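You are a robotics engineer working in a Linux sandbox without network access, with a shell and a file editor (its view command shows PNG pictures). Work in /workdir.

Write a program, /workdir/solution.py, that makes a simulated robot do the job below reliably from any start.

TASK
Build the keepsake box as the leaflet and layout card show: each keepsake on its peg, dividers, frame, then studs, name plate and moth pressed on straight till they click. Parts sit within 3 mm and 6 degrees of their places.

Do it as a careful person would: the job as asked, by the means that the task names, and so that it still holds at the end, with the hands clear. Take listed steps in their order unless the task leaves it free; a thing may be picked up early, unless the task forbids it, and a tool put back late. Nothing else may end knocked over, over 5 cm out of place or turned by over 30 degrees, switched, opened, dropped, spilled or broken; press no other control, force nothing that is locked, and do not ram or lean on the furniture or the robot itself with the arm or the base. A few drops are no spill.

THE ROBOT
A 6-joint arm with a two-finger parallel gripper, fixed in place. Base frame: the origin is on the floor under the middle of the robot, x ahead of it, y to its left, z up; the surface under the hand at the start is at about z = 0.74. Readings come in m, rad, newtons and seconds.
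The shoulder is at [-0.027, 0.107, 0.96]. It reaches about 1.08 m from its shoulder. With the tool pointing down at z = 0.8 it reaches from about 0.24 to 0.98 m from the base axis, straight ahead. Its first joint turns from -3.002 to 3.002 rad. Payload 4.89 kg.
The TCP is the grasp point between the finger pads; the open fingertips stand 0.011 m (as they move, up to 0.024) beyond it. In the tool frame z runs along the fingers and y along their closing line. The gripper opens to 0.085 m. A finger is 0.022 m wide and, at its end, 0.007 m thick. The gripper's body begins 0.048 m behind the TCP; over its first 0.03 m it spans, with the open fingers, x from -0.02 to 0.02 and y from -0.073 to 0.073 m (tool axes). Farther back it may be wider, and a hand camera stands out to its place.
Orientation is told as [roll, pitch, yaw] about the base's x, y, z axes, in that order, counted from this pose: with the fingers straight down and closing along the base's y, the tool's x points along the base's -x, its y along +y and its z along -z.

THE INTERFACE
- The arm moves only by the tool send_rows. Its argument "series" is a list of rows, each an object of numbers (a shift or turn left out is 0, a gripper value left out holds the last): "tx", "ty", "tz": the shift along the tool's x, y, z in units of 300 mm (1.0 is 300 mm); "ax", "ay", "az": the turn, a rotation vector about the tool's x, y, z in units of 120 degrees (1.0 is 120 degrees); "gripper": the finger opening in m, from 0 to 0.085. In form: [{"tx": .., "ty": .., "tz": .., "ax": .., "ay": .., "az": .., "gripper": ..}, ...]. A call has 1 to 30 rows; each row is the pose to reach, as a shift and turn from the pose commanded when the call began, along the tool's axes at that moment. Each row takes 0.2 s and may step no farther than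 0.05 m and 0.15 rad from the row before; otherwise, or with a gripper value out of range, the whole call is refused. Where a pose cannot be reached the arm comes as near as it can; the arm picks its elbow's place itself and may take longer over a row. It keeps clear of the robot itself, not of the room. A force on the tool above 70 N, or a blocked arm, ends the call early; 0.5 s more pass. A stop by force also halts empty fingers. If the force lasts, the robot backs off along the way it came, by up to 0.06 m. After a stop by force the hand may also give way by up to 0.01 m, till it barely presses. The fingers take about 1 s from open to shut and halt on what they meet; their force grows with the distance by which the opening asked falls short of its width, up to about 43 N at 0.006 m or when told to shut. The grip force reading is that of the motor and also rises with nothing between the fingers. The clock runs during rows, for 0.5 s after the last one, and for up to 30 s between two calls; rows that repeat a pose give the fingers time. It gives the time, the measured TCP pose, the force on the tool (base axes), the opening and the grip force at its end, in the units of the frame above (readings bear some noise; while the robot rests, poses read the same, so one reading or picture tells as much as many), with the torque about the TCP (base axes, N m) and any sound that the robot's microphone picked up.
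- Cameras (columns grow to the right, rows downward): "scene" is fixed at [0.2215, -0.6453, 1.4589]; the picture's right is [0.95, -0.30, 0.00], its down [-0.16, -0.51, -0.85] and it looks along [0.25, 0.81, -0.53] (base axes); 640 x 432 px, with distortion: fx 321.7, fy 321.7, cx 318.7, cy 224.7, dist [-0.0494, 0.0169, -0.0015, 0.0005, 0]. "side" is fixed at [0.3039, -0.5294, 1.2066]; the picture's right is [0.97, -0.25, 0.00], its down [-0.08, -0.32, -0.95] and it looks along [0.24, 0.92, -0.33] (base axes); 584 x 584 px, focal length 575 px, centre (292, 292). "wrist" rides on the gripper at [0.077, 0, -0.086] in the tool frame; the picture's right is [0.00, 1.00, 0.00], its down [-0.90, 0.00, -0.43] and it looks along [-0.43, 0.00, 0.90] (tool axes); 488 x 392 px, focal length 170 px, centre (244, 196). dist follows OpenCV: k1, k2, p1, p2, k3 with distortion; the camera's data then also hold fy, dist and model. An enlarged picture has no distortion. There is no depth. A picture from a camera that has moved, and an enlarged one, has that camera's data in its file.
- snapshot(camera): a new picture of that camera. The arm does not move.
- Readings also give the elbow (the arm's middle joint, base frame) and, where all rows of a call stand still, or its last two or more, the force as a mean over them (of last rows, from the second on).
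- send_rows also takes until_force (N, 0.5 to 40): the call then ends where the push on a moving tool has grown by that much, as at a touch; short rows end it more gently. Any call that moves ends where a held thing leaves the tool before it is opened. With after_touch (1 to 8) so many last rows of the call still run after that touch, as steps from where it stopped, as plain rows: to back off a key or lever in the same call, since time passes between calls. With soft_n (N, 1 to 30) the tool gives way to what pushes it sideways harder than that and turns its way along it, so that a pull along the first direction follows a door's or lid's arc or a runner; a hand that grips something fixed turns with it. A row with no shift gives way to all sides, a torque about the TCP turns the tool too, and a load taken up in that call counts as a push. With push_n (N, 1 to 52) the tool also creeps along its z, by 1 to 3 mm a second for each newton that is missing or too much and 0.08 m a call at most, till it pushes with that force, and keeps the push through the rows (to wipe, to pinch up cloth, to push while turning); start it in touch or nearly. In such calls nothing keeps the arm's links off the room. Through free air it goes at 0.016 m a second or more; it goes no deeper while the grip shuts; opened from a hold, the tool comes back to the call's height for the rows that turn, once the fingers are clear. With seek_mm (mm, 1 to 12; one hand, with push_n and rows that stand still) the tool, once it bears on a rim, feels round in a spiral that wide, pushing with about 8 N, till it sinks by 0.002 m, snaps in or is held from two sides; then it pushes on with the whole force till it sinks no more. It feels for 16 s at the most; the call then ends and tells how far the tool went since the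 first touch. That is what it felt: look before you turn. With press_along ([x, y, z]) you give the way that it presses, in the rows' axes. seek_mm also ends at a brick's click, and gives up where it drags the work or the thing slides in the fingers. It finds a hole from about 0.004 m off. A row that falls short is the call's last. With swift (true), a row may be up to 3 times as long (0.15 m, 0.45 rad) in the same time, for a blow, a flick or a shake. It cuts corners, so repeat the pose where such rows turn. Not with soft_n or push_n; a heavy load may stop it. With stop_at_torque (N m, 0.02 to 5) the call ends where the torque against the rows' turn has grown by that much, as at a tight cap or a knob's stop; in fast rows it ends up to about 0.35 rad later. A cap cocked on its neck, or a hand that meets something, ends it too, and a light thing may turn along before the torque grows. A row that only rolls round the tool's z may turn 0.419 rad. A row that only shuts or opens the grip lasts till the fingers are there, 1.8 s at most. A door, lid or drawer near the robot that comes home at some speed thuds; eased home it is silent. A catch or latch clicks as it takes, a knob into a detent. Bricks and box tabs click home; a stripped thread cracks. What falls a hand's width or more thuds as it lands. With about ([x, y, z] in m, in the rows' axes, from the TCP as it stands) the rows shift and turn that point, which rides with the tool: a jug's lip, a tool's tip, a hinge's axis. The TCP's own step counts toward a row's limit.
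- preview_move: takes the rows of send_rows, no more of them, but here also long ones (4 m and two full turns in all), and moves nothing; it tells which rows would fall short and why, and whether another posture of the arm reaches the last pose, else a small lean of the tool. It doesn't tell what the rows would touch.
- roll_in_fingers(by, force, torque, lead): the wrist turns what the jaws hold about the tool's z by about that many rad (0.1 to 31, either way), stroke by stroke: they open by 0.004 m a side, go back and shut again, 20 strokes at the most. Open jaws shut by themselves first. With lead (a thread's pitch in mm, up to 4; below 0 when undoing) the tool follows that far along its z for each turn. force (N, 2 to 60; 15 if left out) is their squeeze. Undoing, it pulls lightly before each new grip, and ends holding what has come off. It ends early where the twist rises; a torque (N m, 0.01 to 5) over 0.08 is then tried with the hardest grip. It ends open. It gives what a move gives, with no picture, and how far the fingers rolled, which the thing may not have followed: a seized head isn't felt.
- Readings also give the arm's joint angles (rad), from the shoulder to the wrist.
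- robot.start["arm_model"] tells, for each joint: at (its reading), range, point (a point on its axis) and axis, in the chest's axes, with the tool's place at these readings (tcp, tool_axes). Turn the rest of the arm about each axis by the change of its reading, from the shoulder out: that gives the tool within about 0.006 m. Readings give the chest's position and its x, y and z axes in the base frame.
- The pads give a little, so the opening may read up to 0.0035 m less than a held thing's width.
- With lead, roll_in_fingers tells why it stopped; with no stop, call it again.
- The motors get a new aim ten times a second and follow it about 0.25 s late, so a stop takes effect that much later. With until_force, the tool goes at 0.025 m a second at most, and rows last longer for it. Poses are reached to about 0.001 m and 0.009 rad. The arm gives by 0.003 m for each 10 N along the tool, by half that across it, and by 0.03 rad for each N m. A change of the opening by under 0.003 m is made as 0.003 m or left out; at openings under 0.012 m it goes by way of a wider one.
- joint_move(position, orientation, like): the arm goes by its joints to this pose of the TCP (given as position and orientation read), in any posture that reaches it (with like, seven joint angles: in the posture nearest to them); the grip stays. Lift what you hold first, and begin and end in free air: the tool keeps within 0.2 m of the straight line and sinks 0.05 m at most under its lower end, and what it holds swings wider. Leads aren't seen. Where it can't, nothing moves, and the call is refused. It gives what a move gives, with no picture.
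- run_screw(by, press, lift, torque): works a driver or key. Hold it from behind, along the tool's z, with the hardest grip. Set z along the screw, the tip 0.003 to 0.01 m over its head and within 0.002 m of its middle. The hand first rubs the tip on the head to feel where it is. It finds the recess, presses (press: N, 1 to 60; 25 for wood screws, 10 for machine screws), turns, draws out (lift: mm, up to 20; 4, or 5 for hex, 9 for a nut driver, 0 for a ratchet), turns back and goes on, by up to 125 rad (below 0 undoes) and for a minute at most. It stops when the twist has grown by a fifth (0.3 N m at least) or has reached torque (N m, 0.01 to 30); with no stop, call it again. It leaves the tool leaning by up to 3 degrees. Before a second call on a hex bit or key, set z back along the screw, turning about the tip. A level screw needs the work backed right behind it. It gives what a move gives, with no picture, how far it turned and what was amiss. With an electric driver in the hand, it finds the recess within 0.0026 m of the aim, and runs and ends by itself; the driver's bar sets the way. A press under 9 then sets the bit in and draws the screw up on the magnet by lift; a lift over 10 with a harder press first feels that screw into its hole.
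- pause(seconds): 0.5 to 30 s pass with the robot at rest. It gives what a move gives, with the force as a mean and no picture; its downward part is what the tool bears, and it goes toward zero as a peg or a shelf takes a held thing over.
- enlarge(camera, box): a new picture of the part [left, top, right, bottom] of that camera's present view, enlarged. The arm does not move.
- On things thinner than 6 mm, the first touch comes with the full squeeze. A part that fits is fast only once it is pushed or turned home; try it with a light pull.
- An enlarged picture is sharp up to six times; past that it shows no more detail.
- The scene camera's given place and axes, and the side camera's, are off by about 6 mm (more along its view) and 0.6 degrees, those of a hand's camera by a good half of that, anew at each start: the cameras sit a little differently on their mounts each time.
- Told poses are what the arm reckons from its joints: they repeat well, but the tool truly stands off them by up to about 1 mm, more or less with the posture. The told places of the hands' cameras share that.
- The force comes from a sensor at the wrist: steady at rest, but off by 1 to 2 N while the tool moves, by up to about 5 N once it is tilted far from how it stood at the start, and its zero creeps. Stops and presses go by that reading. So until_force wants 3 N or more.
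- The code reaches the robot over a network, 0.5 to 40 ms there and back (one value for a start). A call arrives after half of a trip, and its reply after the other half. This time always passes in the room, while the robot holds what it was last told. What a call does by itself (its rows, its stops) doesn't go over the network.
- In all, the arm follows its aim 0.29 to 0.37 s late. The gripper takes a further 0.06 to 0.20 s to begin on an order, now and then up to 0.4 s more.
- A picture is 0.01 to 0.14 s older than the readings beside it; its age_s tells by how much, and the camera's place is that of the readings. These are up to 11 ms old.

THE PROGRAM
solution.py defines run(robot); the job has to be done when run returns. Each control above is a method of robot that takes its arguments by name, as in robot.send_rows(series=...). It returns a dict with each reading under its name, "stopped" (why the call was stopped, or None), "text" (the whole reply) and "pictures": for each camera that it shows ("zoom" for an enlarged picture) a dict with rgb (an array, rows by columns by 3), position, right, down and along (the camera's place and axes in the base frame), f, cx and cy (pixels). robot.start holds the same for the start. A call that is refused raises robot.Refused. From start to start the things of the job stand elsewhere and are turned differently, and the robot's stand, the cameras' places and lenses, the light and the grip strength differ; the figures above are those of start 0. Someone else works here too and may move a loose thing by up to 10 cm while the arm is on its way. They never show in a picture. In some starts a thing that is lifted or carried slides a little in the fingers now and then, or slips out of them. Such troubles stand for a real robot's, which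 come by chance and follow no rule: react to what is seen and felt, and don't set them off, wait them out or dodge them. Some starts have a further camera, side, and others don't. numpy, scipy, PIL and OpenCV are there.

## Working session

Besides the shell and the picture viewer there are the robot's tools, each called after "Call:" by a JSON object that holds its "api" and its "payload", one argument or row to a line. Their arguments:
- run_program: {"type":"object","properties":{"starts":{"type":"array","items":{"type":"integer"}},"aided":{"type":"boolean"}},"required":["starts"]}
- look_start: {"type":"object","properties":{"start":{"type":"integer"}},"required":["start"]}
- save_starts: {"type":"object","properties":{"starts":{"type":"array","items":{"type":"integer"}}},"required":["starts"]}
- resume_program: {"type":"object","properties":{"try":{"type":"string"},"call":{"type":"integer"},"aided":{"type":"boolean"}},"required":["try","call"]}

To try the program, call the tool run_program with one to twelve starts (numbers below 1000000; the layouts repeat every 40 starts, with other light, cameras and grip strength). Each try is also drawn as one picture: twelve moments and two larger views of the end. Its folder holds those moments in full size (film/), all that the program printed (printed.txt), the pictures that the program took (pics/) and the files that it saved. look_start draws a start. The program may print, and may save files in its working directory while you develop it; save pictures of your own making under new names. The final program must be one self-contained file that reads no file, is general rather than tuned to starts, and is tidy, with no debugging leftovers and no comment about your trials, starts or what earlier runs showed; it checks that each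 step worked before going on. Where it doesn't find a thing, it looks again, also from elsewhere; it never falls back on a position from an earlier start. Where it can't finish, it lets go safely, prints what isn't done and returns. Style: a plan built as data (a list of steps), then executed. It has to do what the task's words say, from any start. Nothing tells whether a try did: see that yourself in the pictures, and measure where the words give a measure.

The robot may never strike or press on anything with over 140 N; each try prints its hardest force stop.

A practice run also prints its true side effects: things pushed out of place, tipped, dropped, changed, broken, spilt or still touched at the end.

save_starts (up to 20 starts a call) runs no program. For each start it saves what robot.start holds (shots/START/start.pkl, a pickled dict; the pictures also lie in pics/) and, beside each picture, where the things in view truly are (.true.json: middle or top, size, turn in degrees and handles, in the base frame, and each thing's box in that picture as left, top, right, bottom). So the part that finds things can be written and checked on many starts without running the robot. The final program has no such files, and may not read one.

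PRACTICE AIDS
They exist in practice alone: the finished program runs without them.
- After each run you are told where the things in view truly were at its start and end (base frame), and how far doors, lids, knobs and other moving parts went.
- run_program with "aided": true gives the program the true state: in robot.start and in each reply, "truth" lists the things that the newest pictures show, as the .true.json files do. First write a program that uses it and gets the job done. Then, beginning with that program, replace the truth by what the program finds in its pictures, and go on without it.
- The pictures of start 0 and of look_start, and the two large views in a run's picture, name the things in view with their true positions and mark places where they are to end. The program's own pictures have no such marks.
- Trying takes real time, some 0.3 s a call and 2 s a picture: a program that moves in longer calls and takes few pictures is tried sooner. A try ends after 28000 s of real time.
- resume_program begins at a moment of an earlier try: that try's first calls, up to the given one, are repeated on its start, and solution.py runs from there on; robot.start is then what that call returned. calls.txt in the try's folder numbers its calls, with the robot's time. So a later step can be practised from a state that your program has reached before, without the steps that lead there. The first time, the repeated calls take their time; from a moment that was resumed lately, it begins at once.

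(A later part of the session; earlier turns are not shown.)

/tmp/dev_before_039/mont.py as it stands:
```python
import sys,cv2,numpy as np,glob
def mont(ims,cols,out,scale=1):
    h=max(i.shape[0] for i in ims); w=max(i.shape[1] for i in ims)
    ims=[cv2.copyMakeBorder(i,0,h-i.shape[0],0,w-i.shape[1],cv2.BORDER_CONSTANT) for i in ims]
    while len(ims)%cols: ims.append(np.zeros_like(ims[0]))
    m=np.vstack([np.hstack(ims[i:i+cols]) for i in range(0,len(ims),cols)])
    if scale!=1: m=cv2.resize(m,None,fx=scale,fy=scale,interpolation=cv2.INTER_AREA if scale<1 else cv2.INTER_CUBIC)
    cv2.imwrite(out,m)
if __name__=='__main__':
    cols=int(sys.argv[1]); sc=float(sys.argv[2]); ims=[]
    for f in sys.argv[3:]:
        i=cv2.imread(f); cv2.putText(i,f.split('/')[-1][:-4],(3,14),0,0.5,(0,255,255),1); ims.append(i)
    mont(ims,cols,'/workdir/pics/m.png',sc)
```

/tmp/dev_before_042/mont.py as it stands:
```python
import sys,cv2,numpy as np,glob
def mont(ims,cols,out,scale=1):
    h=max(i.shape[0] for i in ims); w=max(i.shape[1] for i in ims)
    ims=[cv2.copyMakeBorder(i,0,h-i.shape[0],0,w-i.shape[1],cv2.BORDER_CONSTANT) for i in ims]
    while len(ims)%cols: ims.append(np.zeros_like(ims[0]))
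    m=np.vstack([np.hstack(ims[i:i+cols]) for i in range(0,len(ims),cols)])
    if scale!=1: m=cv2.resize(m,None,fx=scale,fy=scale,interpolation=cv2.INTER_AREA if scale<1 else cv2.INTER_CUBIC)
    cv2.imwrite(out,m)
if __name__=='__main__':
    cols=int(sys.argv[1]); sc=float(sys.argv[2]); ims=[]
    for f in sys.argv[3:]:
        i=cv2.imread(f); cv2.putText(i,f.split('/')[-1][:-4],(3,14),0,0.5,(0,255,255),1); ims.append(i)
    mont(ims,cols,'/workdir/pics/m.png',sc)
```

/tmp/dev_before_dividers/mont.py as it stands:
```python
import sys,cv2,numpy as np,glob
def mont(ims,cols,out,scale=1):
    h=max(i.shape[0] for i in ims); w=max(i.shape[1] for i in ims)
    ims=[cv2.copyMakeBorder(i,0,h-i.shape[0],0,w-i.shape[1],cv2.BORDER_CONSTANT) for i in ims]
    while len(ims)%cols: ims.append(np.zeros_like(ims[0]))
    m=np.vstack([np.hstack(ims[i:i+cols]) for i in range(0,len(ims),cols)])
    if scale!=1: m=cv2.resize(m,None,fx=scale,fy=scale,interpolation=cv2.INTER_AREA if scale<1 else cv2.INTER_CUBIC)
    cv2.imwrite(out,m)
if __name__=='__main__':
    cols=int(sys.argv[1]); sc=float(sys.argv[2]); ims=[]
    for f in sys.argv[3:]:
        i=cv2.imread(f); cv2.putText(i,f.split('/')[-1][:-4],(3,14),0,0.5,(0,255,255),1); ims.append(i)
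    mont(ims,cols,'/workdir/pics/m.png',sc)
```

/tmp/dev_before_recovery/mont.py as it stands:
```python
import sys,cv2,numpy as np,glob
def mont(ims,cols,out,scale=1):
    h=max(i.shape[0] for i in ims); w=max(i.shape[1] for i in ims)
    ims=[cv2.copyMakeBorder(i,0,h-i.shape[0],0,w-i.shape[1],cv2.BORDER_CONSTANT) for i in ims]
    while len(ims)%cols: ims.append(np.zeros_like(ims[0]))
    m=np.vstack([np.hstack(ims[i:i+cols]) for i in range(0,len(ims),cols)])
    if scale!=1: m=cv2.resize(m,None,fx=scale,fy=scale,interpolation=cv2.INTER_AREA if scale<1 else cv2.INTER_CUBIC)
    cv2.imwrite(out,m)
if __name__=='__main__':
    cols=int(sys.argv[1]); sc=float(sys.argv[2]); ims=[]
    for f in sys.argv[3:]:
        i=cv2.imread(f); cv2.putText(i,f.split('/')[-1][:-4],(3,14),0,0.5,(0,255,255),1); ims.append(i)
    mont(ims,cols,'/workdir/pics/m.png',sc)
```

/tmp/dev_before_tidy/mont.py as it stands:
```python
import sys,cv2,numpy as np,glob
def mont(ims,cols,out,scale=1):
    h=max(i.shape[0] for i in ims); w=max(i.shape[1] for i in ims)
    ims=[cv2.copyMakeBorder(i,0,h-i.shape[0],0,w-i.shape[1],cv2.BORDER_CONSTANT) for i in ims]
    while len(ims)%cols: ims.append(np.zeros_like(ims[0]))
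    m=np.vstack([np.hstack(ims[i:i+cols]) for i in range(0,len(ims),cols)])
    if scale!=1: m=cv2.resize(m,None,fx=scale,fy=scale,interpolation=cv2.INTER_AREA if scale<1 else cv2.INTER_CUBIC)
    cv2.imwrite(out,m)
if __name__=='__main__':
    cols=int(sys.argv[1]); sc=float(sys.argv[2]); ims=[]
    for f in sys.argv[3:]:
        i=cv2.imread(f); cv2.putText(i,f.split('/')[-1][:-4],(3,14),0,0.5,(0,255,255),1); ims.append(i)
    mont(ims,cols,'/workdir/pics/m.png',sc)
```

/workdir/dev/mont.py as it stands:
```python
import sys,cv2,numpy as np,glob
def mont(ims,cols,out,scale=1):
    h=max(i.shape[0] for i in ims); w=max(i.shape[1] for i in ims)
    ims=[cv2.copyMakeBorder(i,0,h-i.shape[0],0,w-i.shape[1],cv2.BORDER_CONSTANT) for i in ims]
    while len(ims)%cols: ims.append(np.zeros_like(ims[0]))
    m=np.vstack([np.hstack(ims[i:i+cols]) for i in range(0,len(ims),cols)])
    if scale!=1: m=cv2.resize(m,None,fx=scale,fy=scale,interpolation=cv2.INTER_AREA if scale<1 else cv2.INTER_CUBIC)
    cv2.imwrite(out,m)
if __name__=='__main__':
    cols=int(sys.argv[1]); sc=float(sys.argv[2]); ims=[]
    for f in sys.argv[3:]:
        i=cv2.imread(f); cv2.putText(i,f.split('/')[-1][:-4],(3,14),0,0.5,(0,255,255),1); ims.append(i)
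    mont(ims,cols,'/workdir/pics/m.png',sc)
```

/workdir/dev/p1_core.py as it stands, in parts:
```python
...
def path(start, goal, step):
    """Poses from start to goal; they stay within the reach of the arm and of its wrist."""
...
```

View /workdir/pics/m.png

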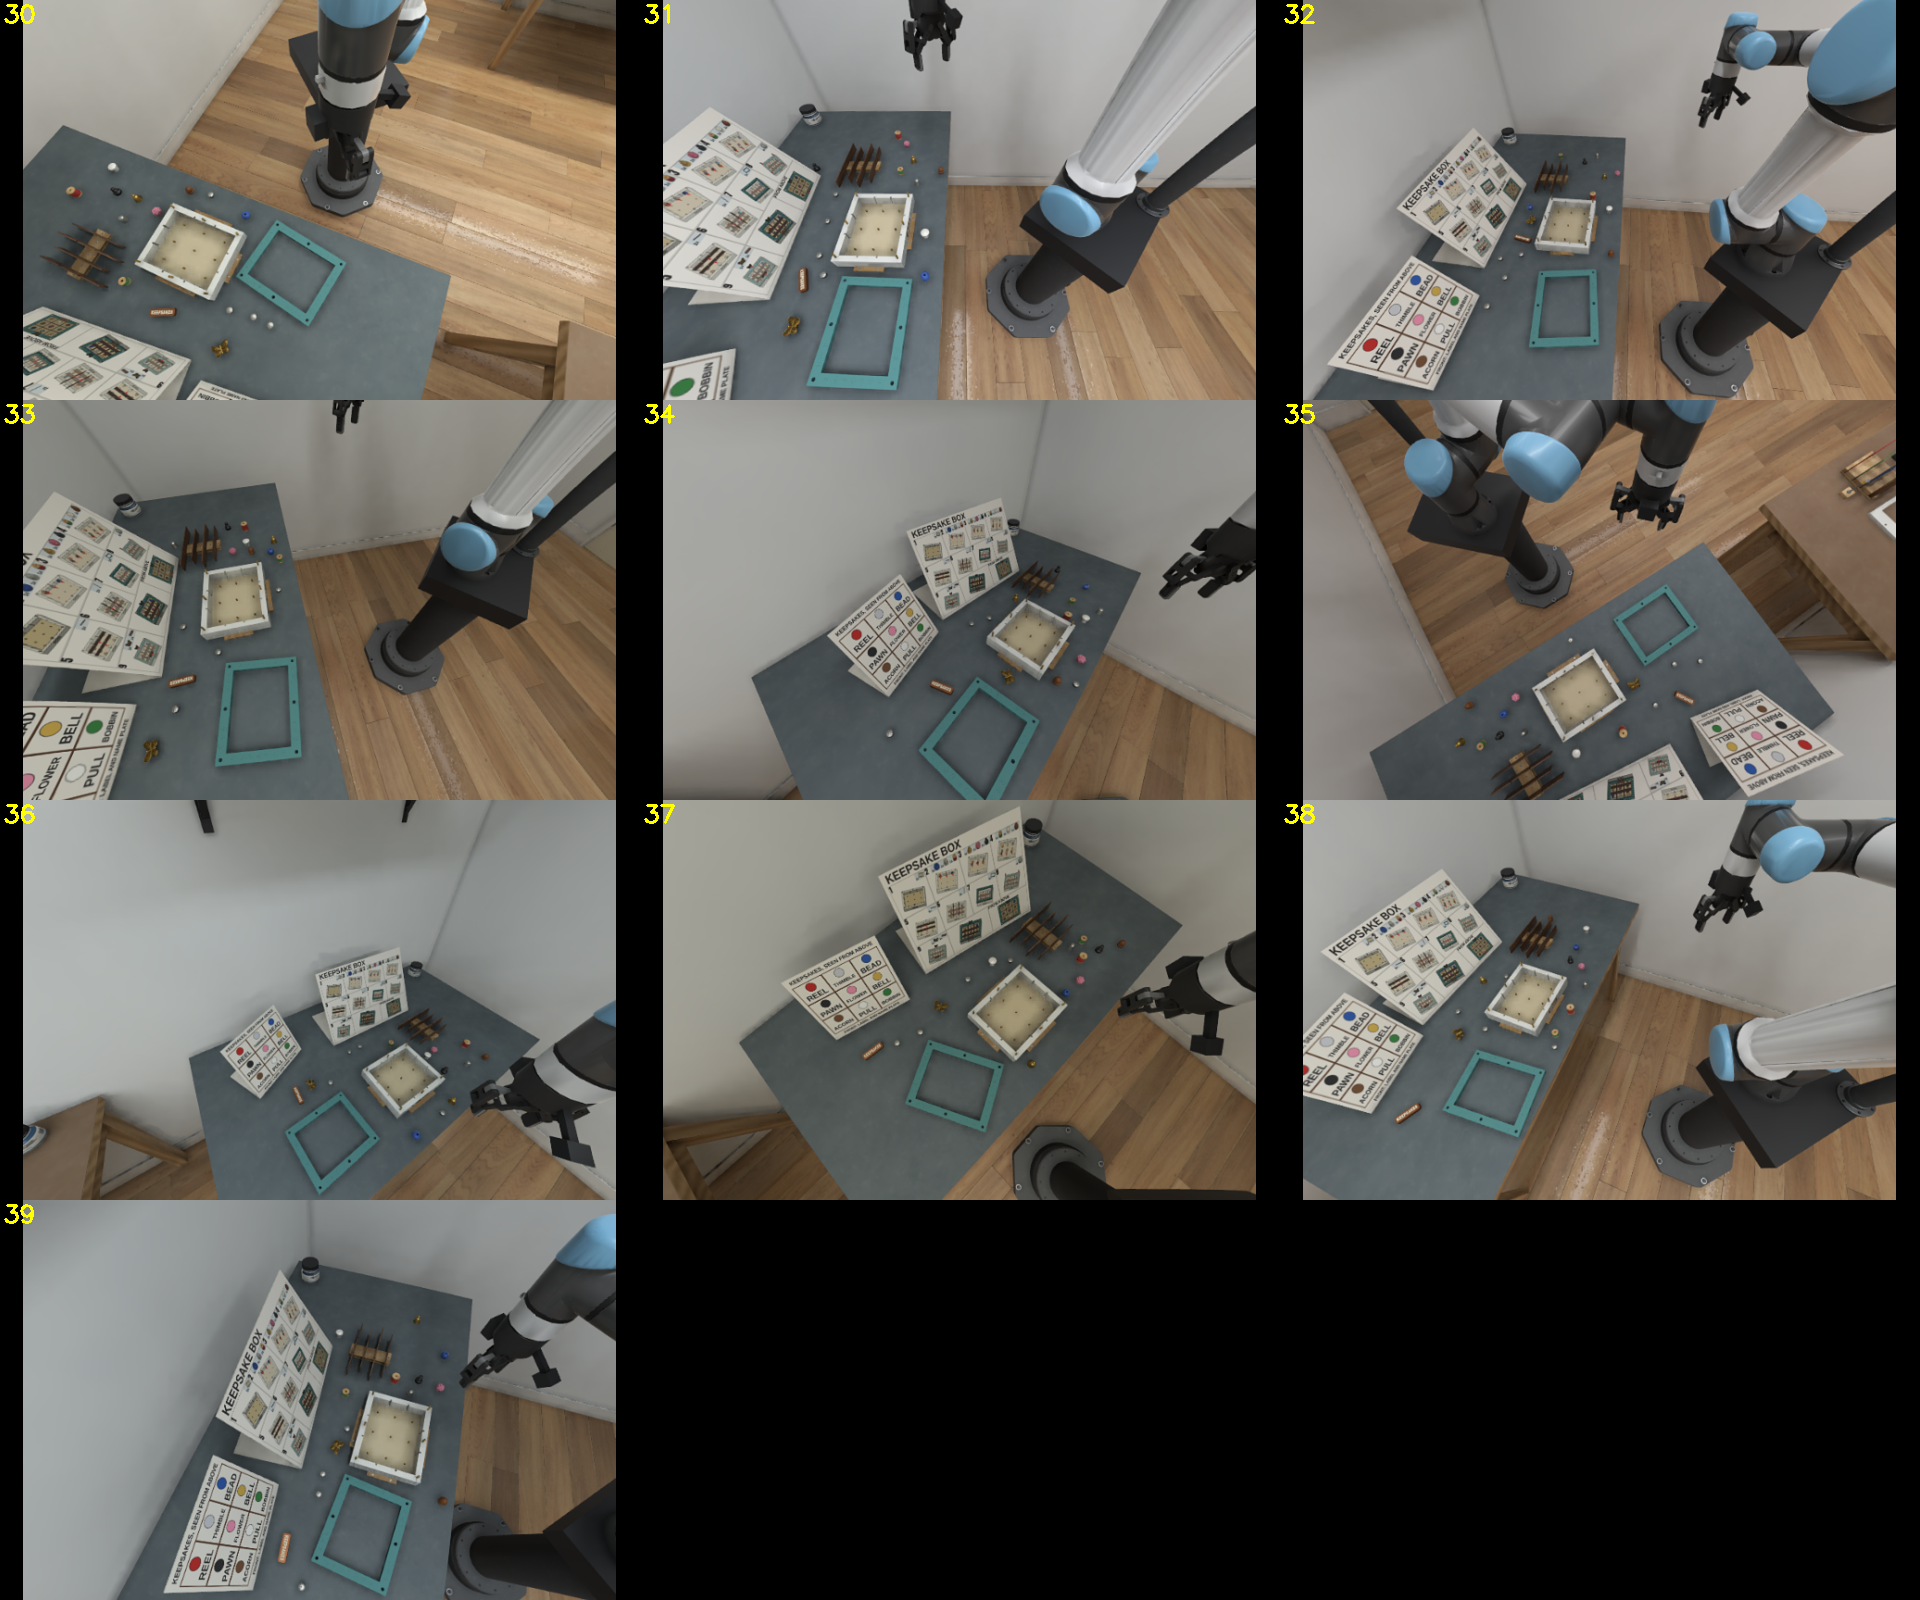

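```bash
cd /workdir && cat > /tmp/tr.py <<'EOF'
import numpy as np
T={30:"673 389 633 394 636 353 677 348 646 452 691 407 736 362 610 416 655 371 700 326 573 380 619 336 664 290 655 371 528 386 641 499",
31:"459 460 418 465 423 424 464 420 432 524 477 478 523 433 396 488 441 442 486 397 360 452 405 406 450 360 441 442 427 569 314 456",
32:"601 390 560 394 565 354 605 349 574 453 619 408 664 362 538 418 583 373 628 327 501 381 547 336 591 291 583 372 569 499 456 386",
33:"637 496 596 500 601 460 642 455 610 559 656 514 700 468 574 523 620 477 665 433 537 487 583 441 629 396 619 478 747 464 633 351",
34:"636 425 596 430 600 389 641 385 609 488 654 444 699 398 573 453 619 407 663 361 537 416 582 371 628 325 618 406 491 421 632 280",
35:"565 496 524 500 529 459 570 455 538 559 583 514 629 468 502 523 547 478 592 432 466 486 511 442 557 396 548 478 562 350 420 492",
36:"672 460 631 465 636 424 676 419 645 523 690 479 735 433 608 487 654 442 700 397 572 451 618 406 663 361 654 442 527 456 639 569",
37:"636 353 596 358 601 317 641 313 610 416 656 371 700 326 574 381 619 335 664 290 537 345 582 299 628 254 619 335 633 208 492 350",
38:"601 530 561 535 565 495 605 490 575 594 620 549 665 503 538 558 584 512 629 467 502 522 547 477 592 431 583 512 710 497 597 385",
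39:"567 354 526 358 531 318 571 313 540 417 585 372 630 326 503 382 549 335 594 291 467 345 512 300 557 255 549 336 422 350 676 321"}
c=np.sqrt(.5); R=np.array([[c,c],[-c,c]])
for s,t in T.items():
    P=np.array(t.split(),float).reshape(-1,2); P=(P-P[4:13].mean(0))@R
    N=np.array([(0,25.5),(-32,0),(0,-25.5),(32,0)]+[(x,y) for y in (51,0,-51) for x in (-64,0,64)]+[(0,0)]+list(np.sign(P[14:])*(100,80)))
    print(s,'worst %.1f mm'%np.linalg.norm(P-N,axis=1).max())
EOF
python3 /tmp/tr.py; python3 - <<'EOF'
import cv2,glob,sys
sys.path.insert(0,'/workdir/dev')
from mont import mont
ims=[]
for s in (30,31,33):
    for f in sorted(glob.glob(f'/workdir/runs/049_start{s}/pics/000_s*.png')):
        im=cv2.imread(f); cv2.putText(im,str(s),(3,22),0,0.8,(0,255,255),2); ims.append(im)
mont(ims,3,'/workdir/pics/m.png',1.0)
EOF
```

```text
30 worst 1.0 mm
31 worst 1.0 mm
32 worst 1.0 mm
33 worst 1.0 mm
34 worst 1.0 mm
35 worst 0.9 mm
36 worst 0.9 mm
37 worst 1.1 mm
38 worst 1.6 mm
39 worst 1.0 mm
```

View /workdir/pics/m.png

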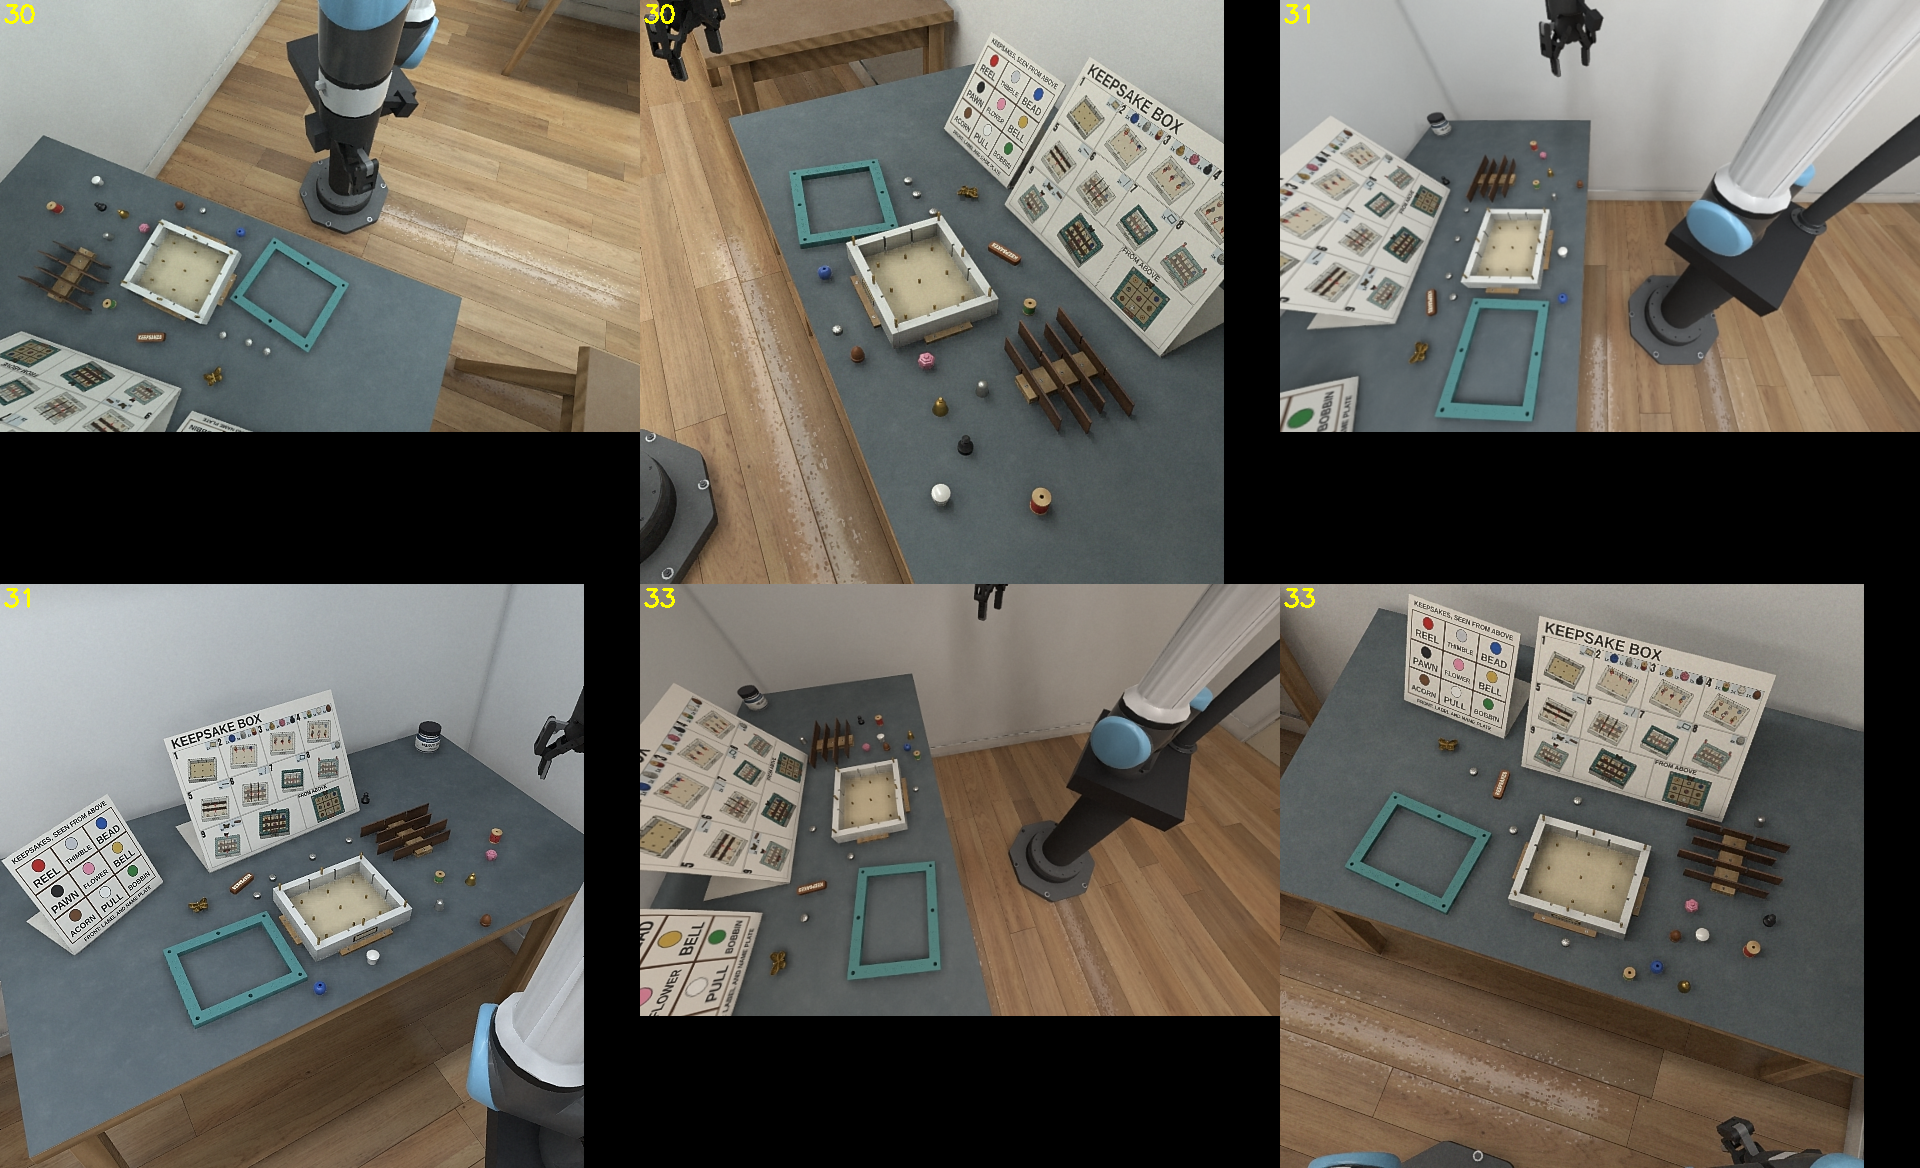

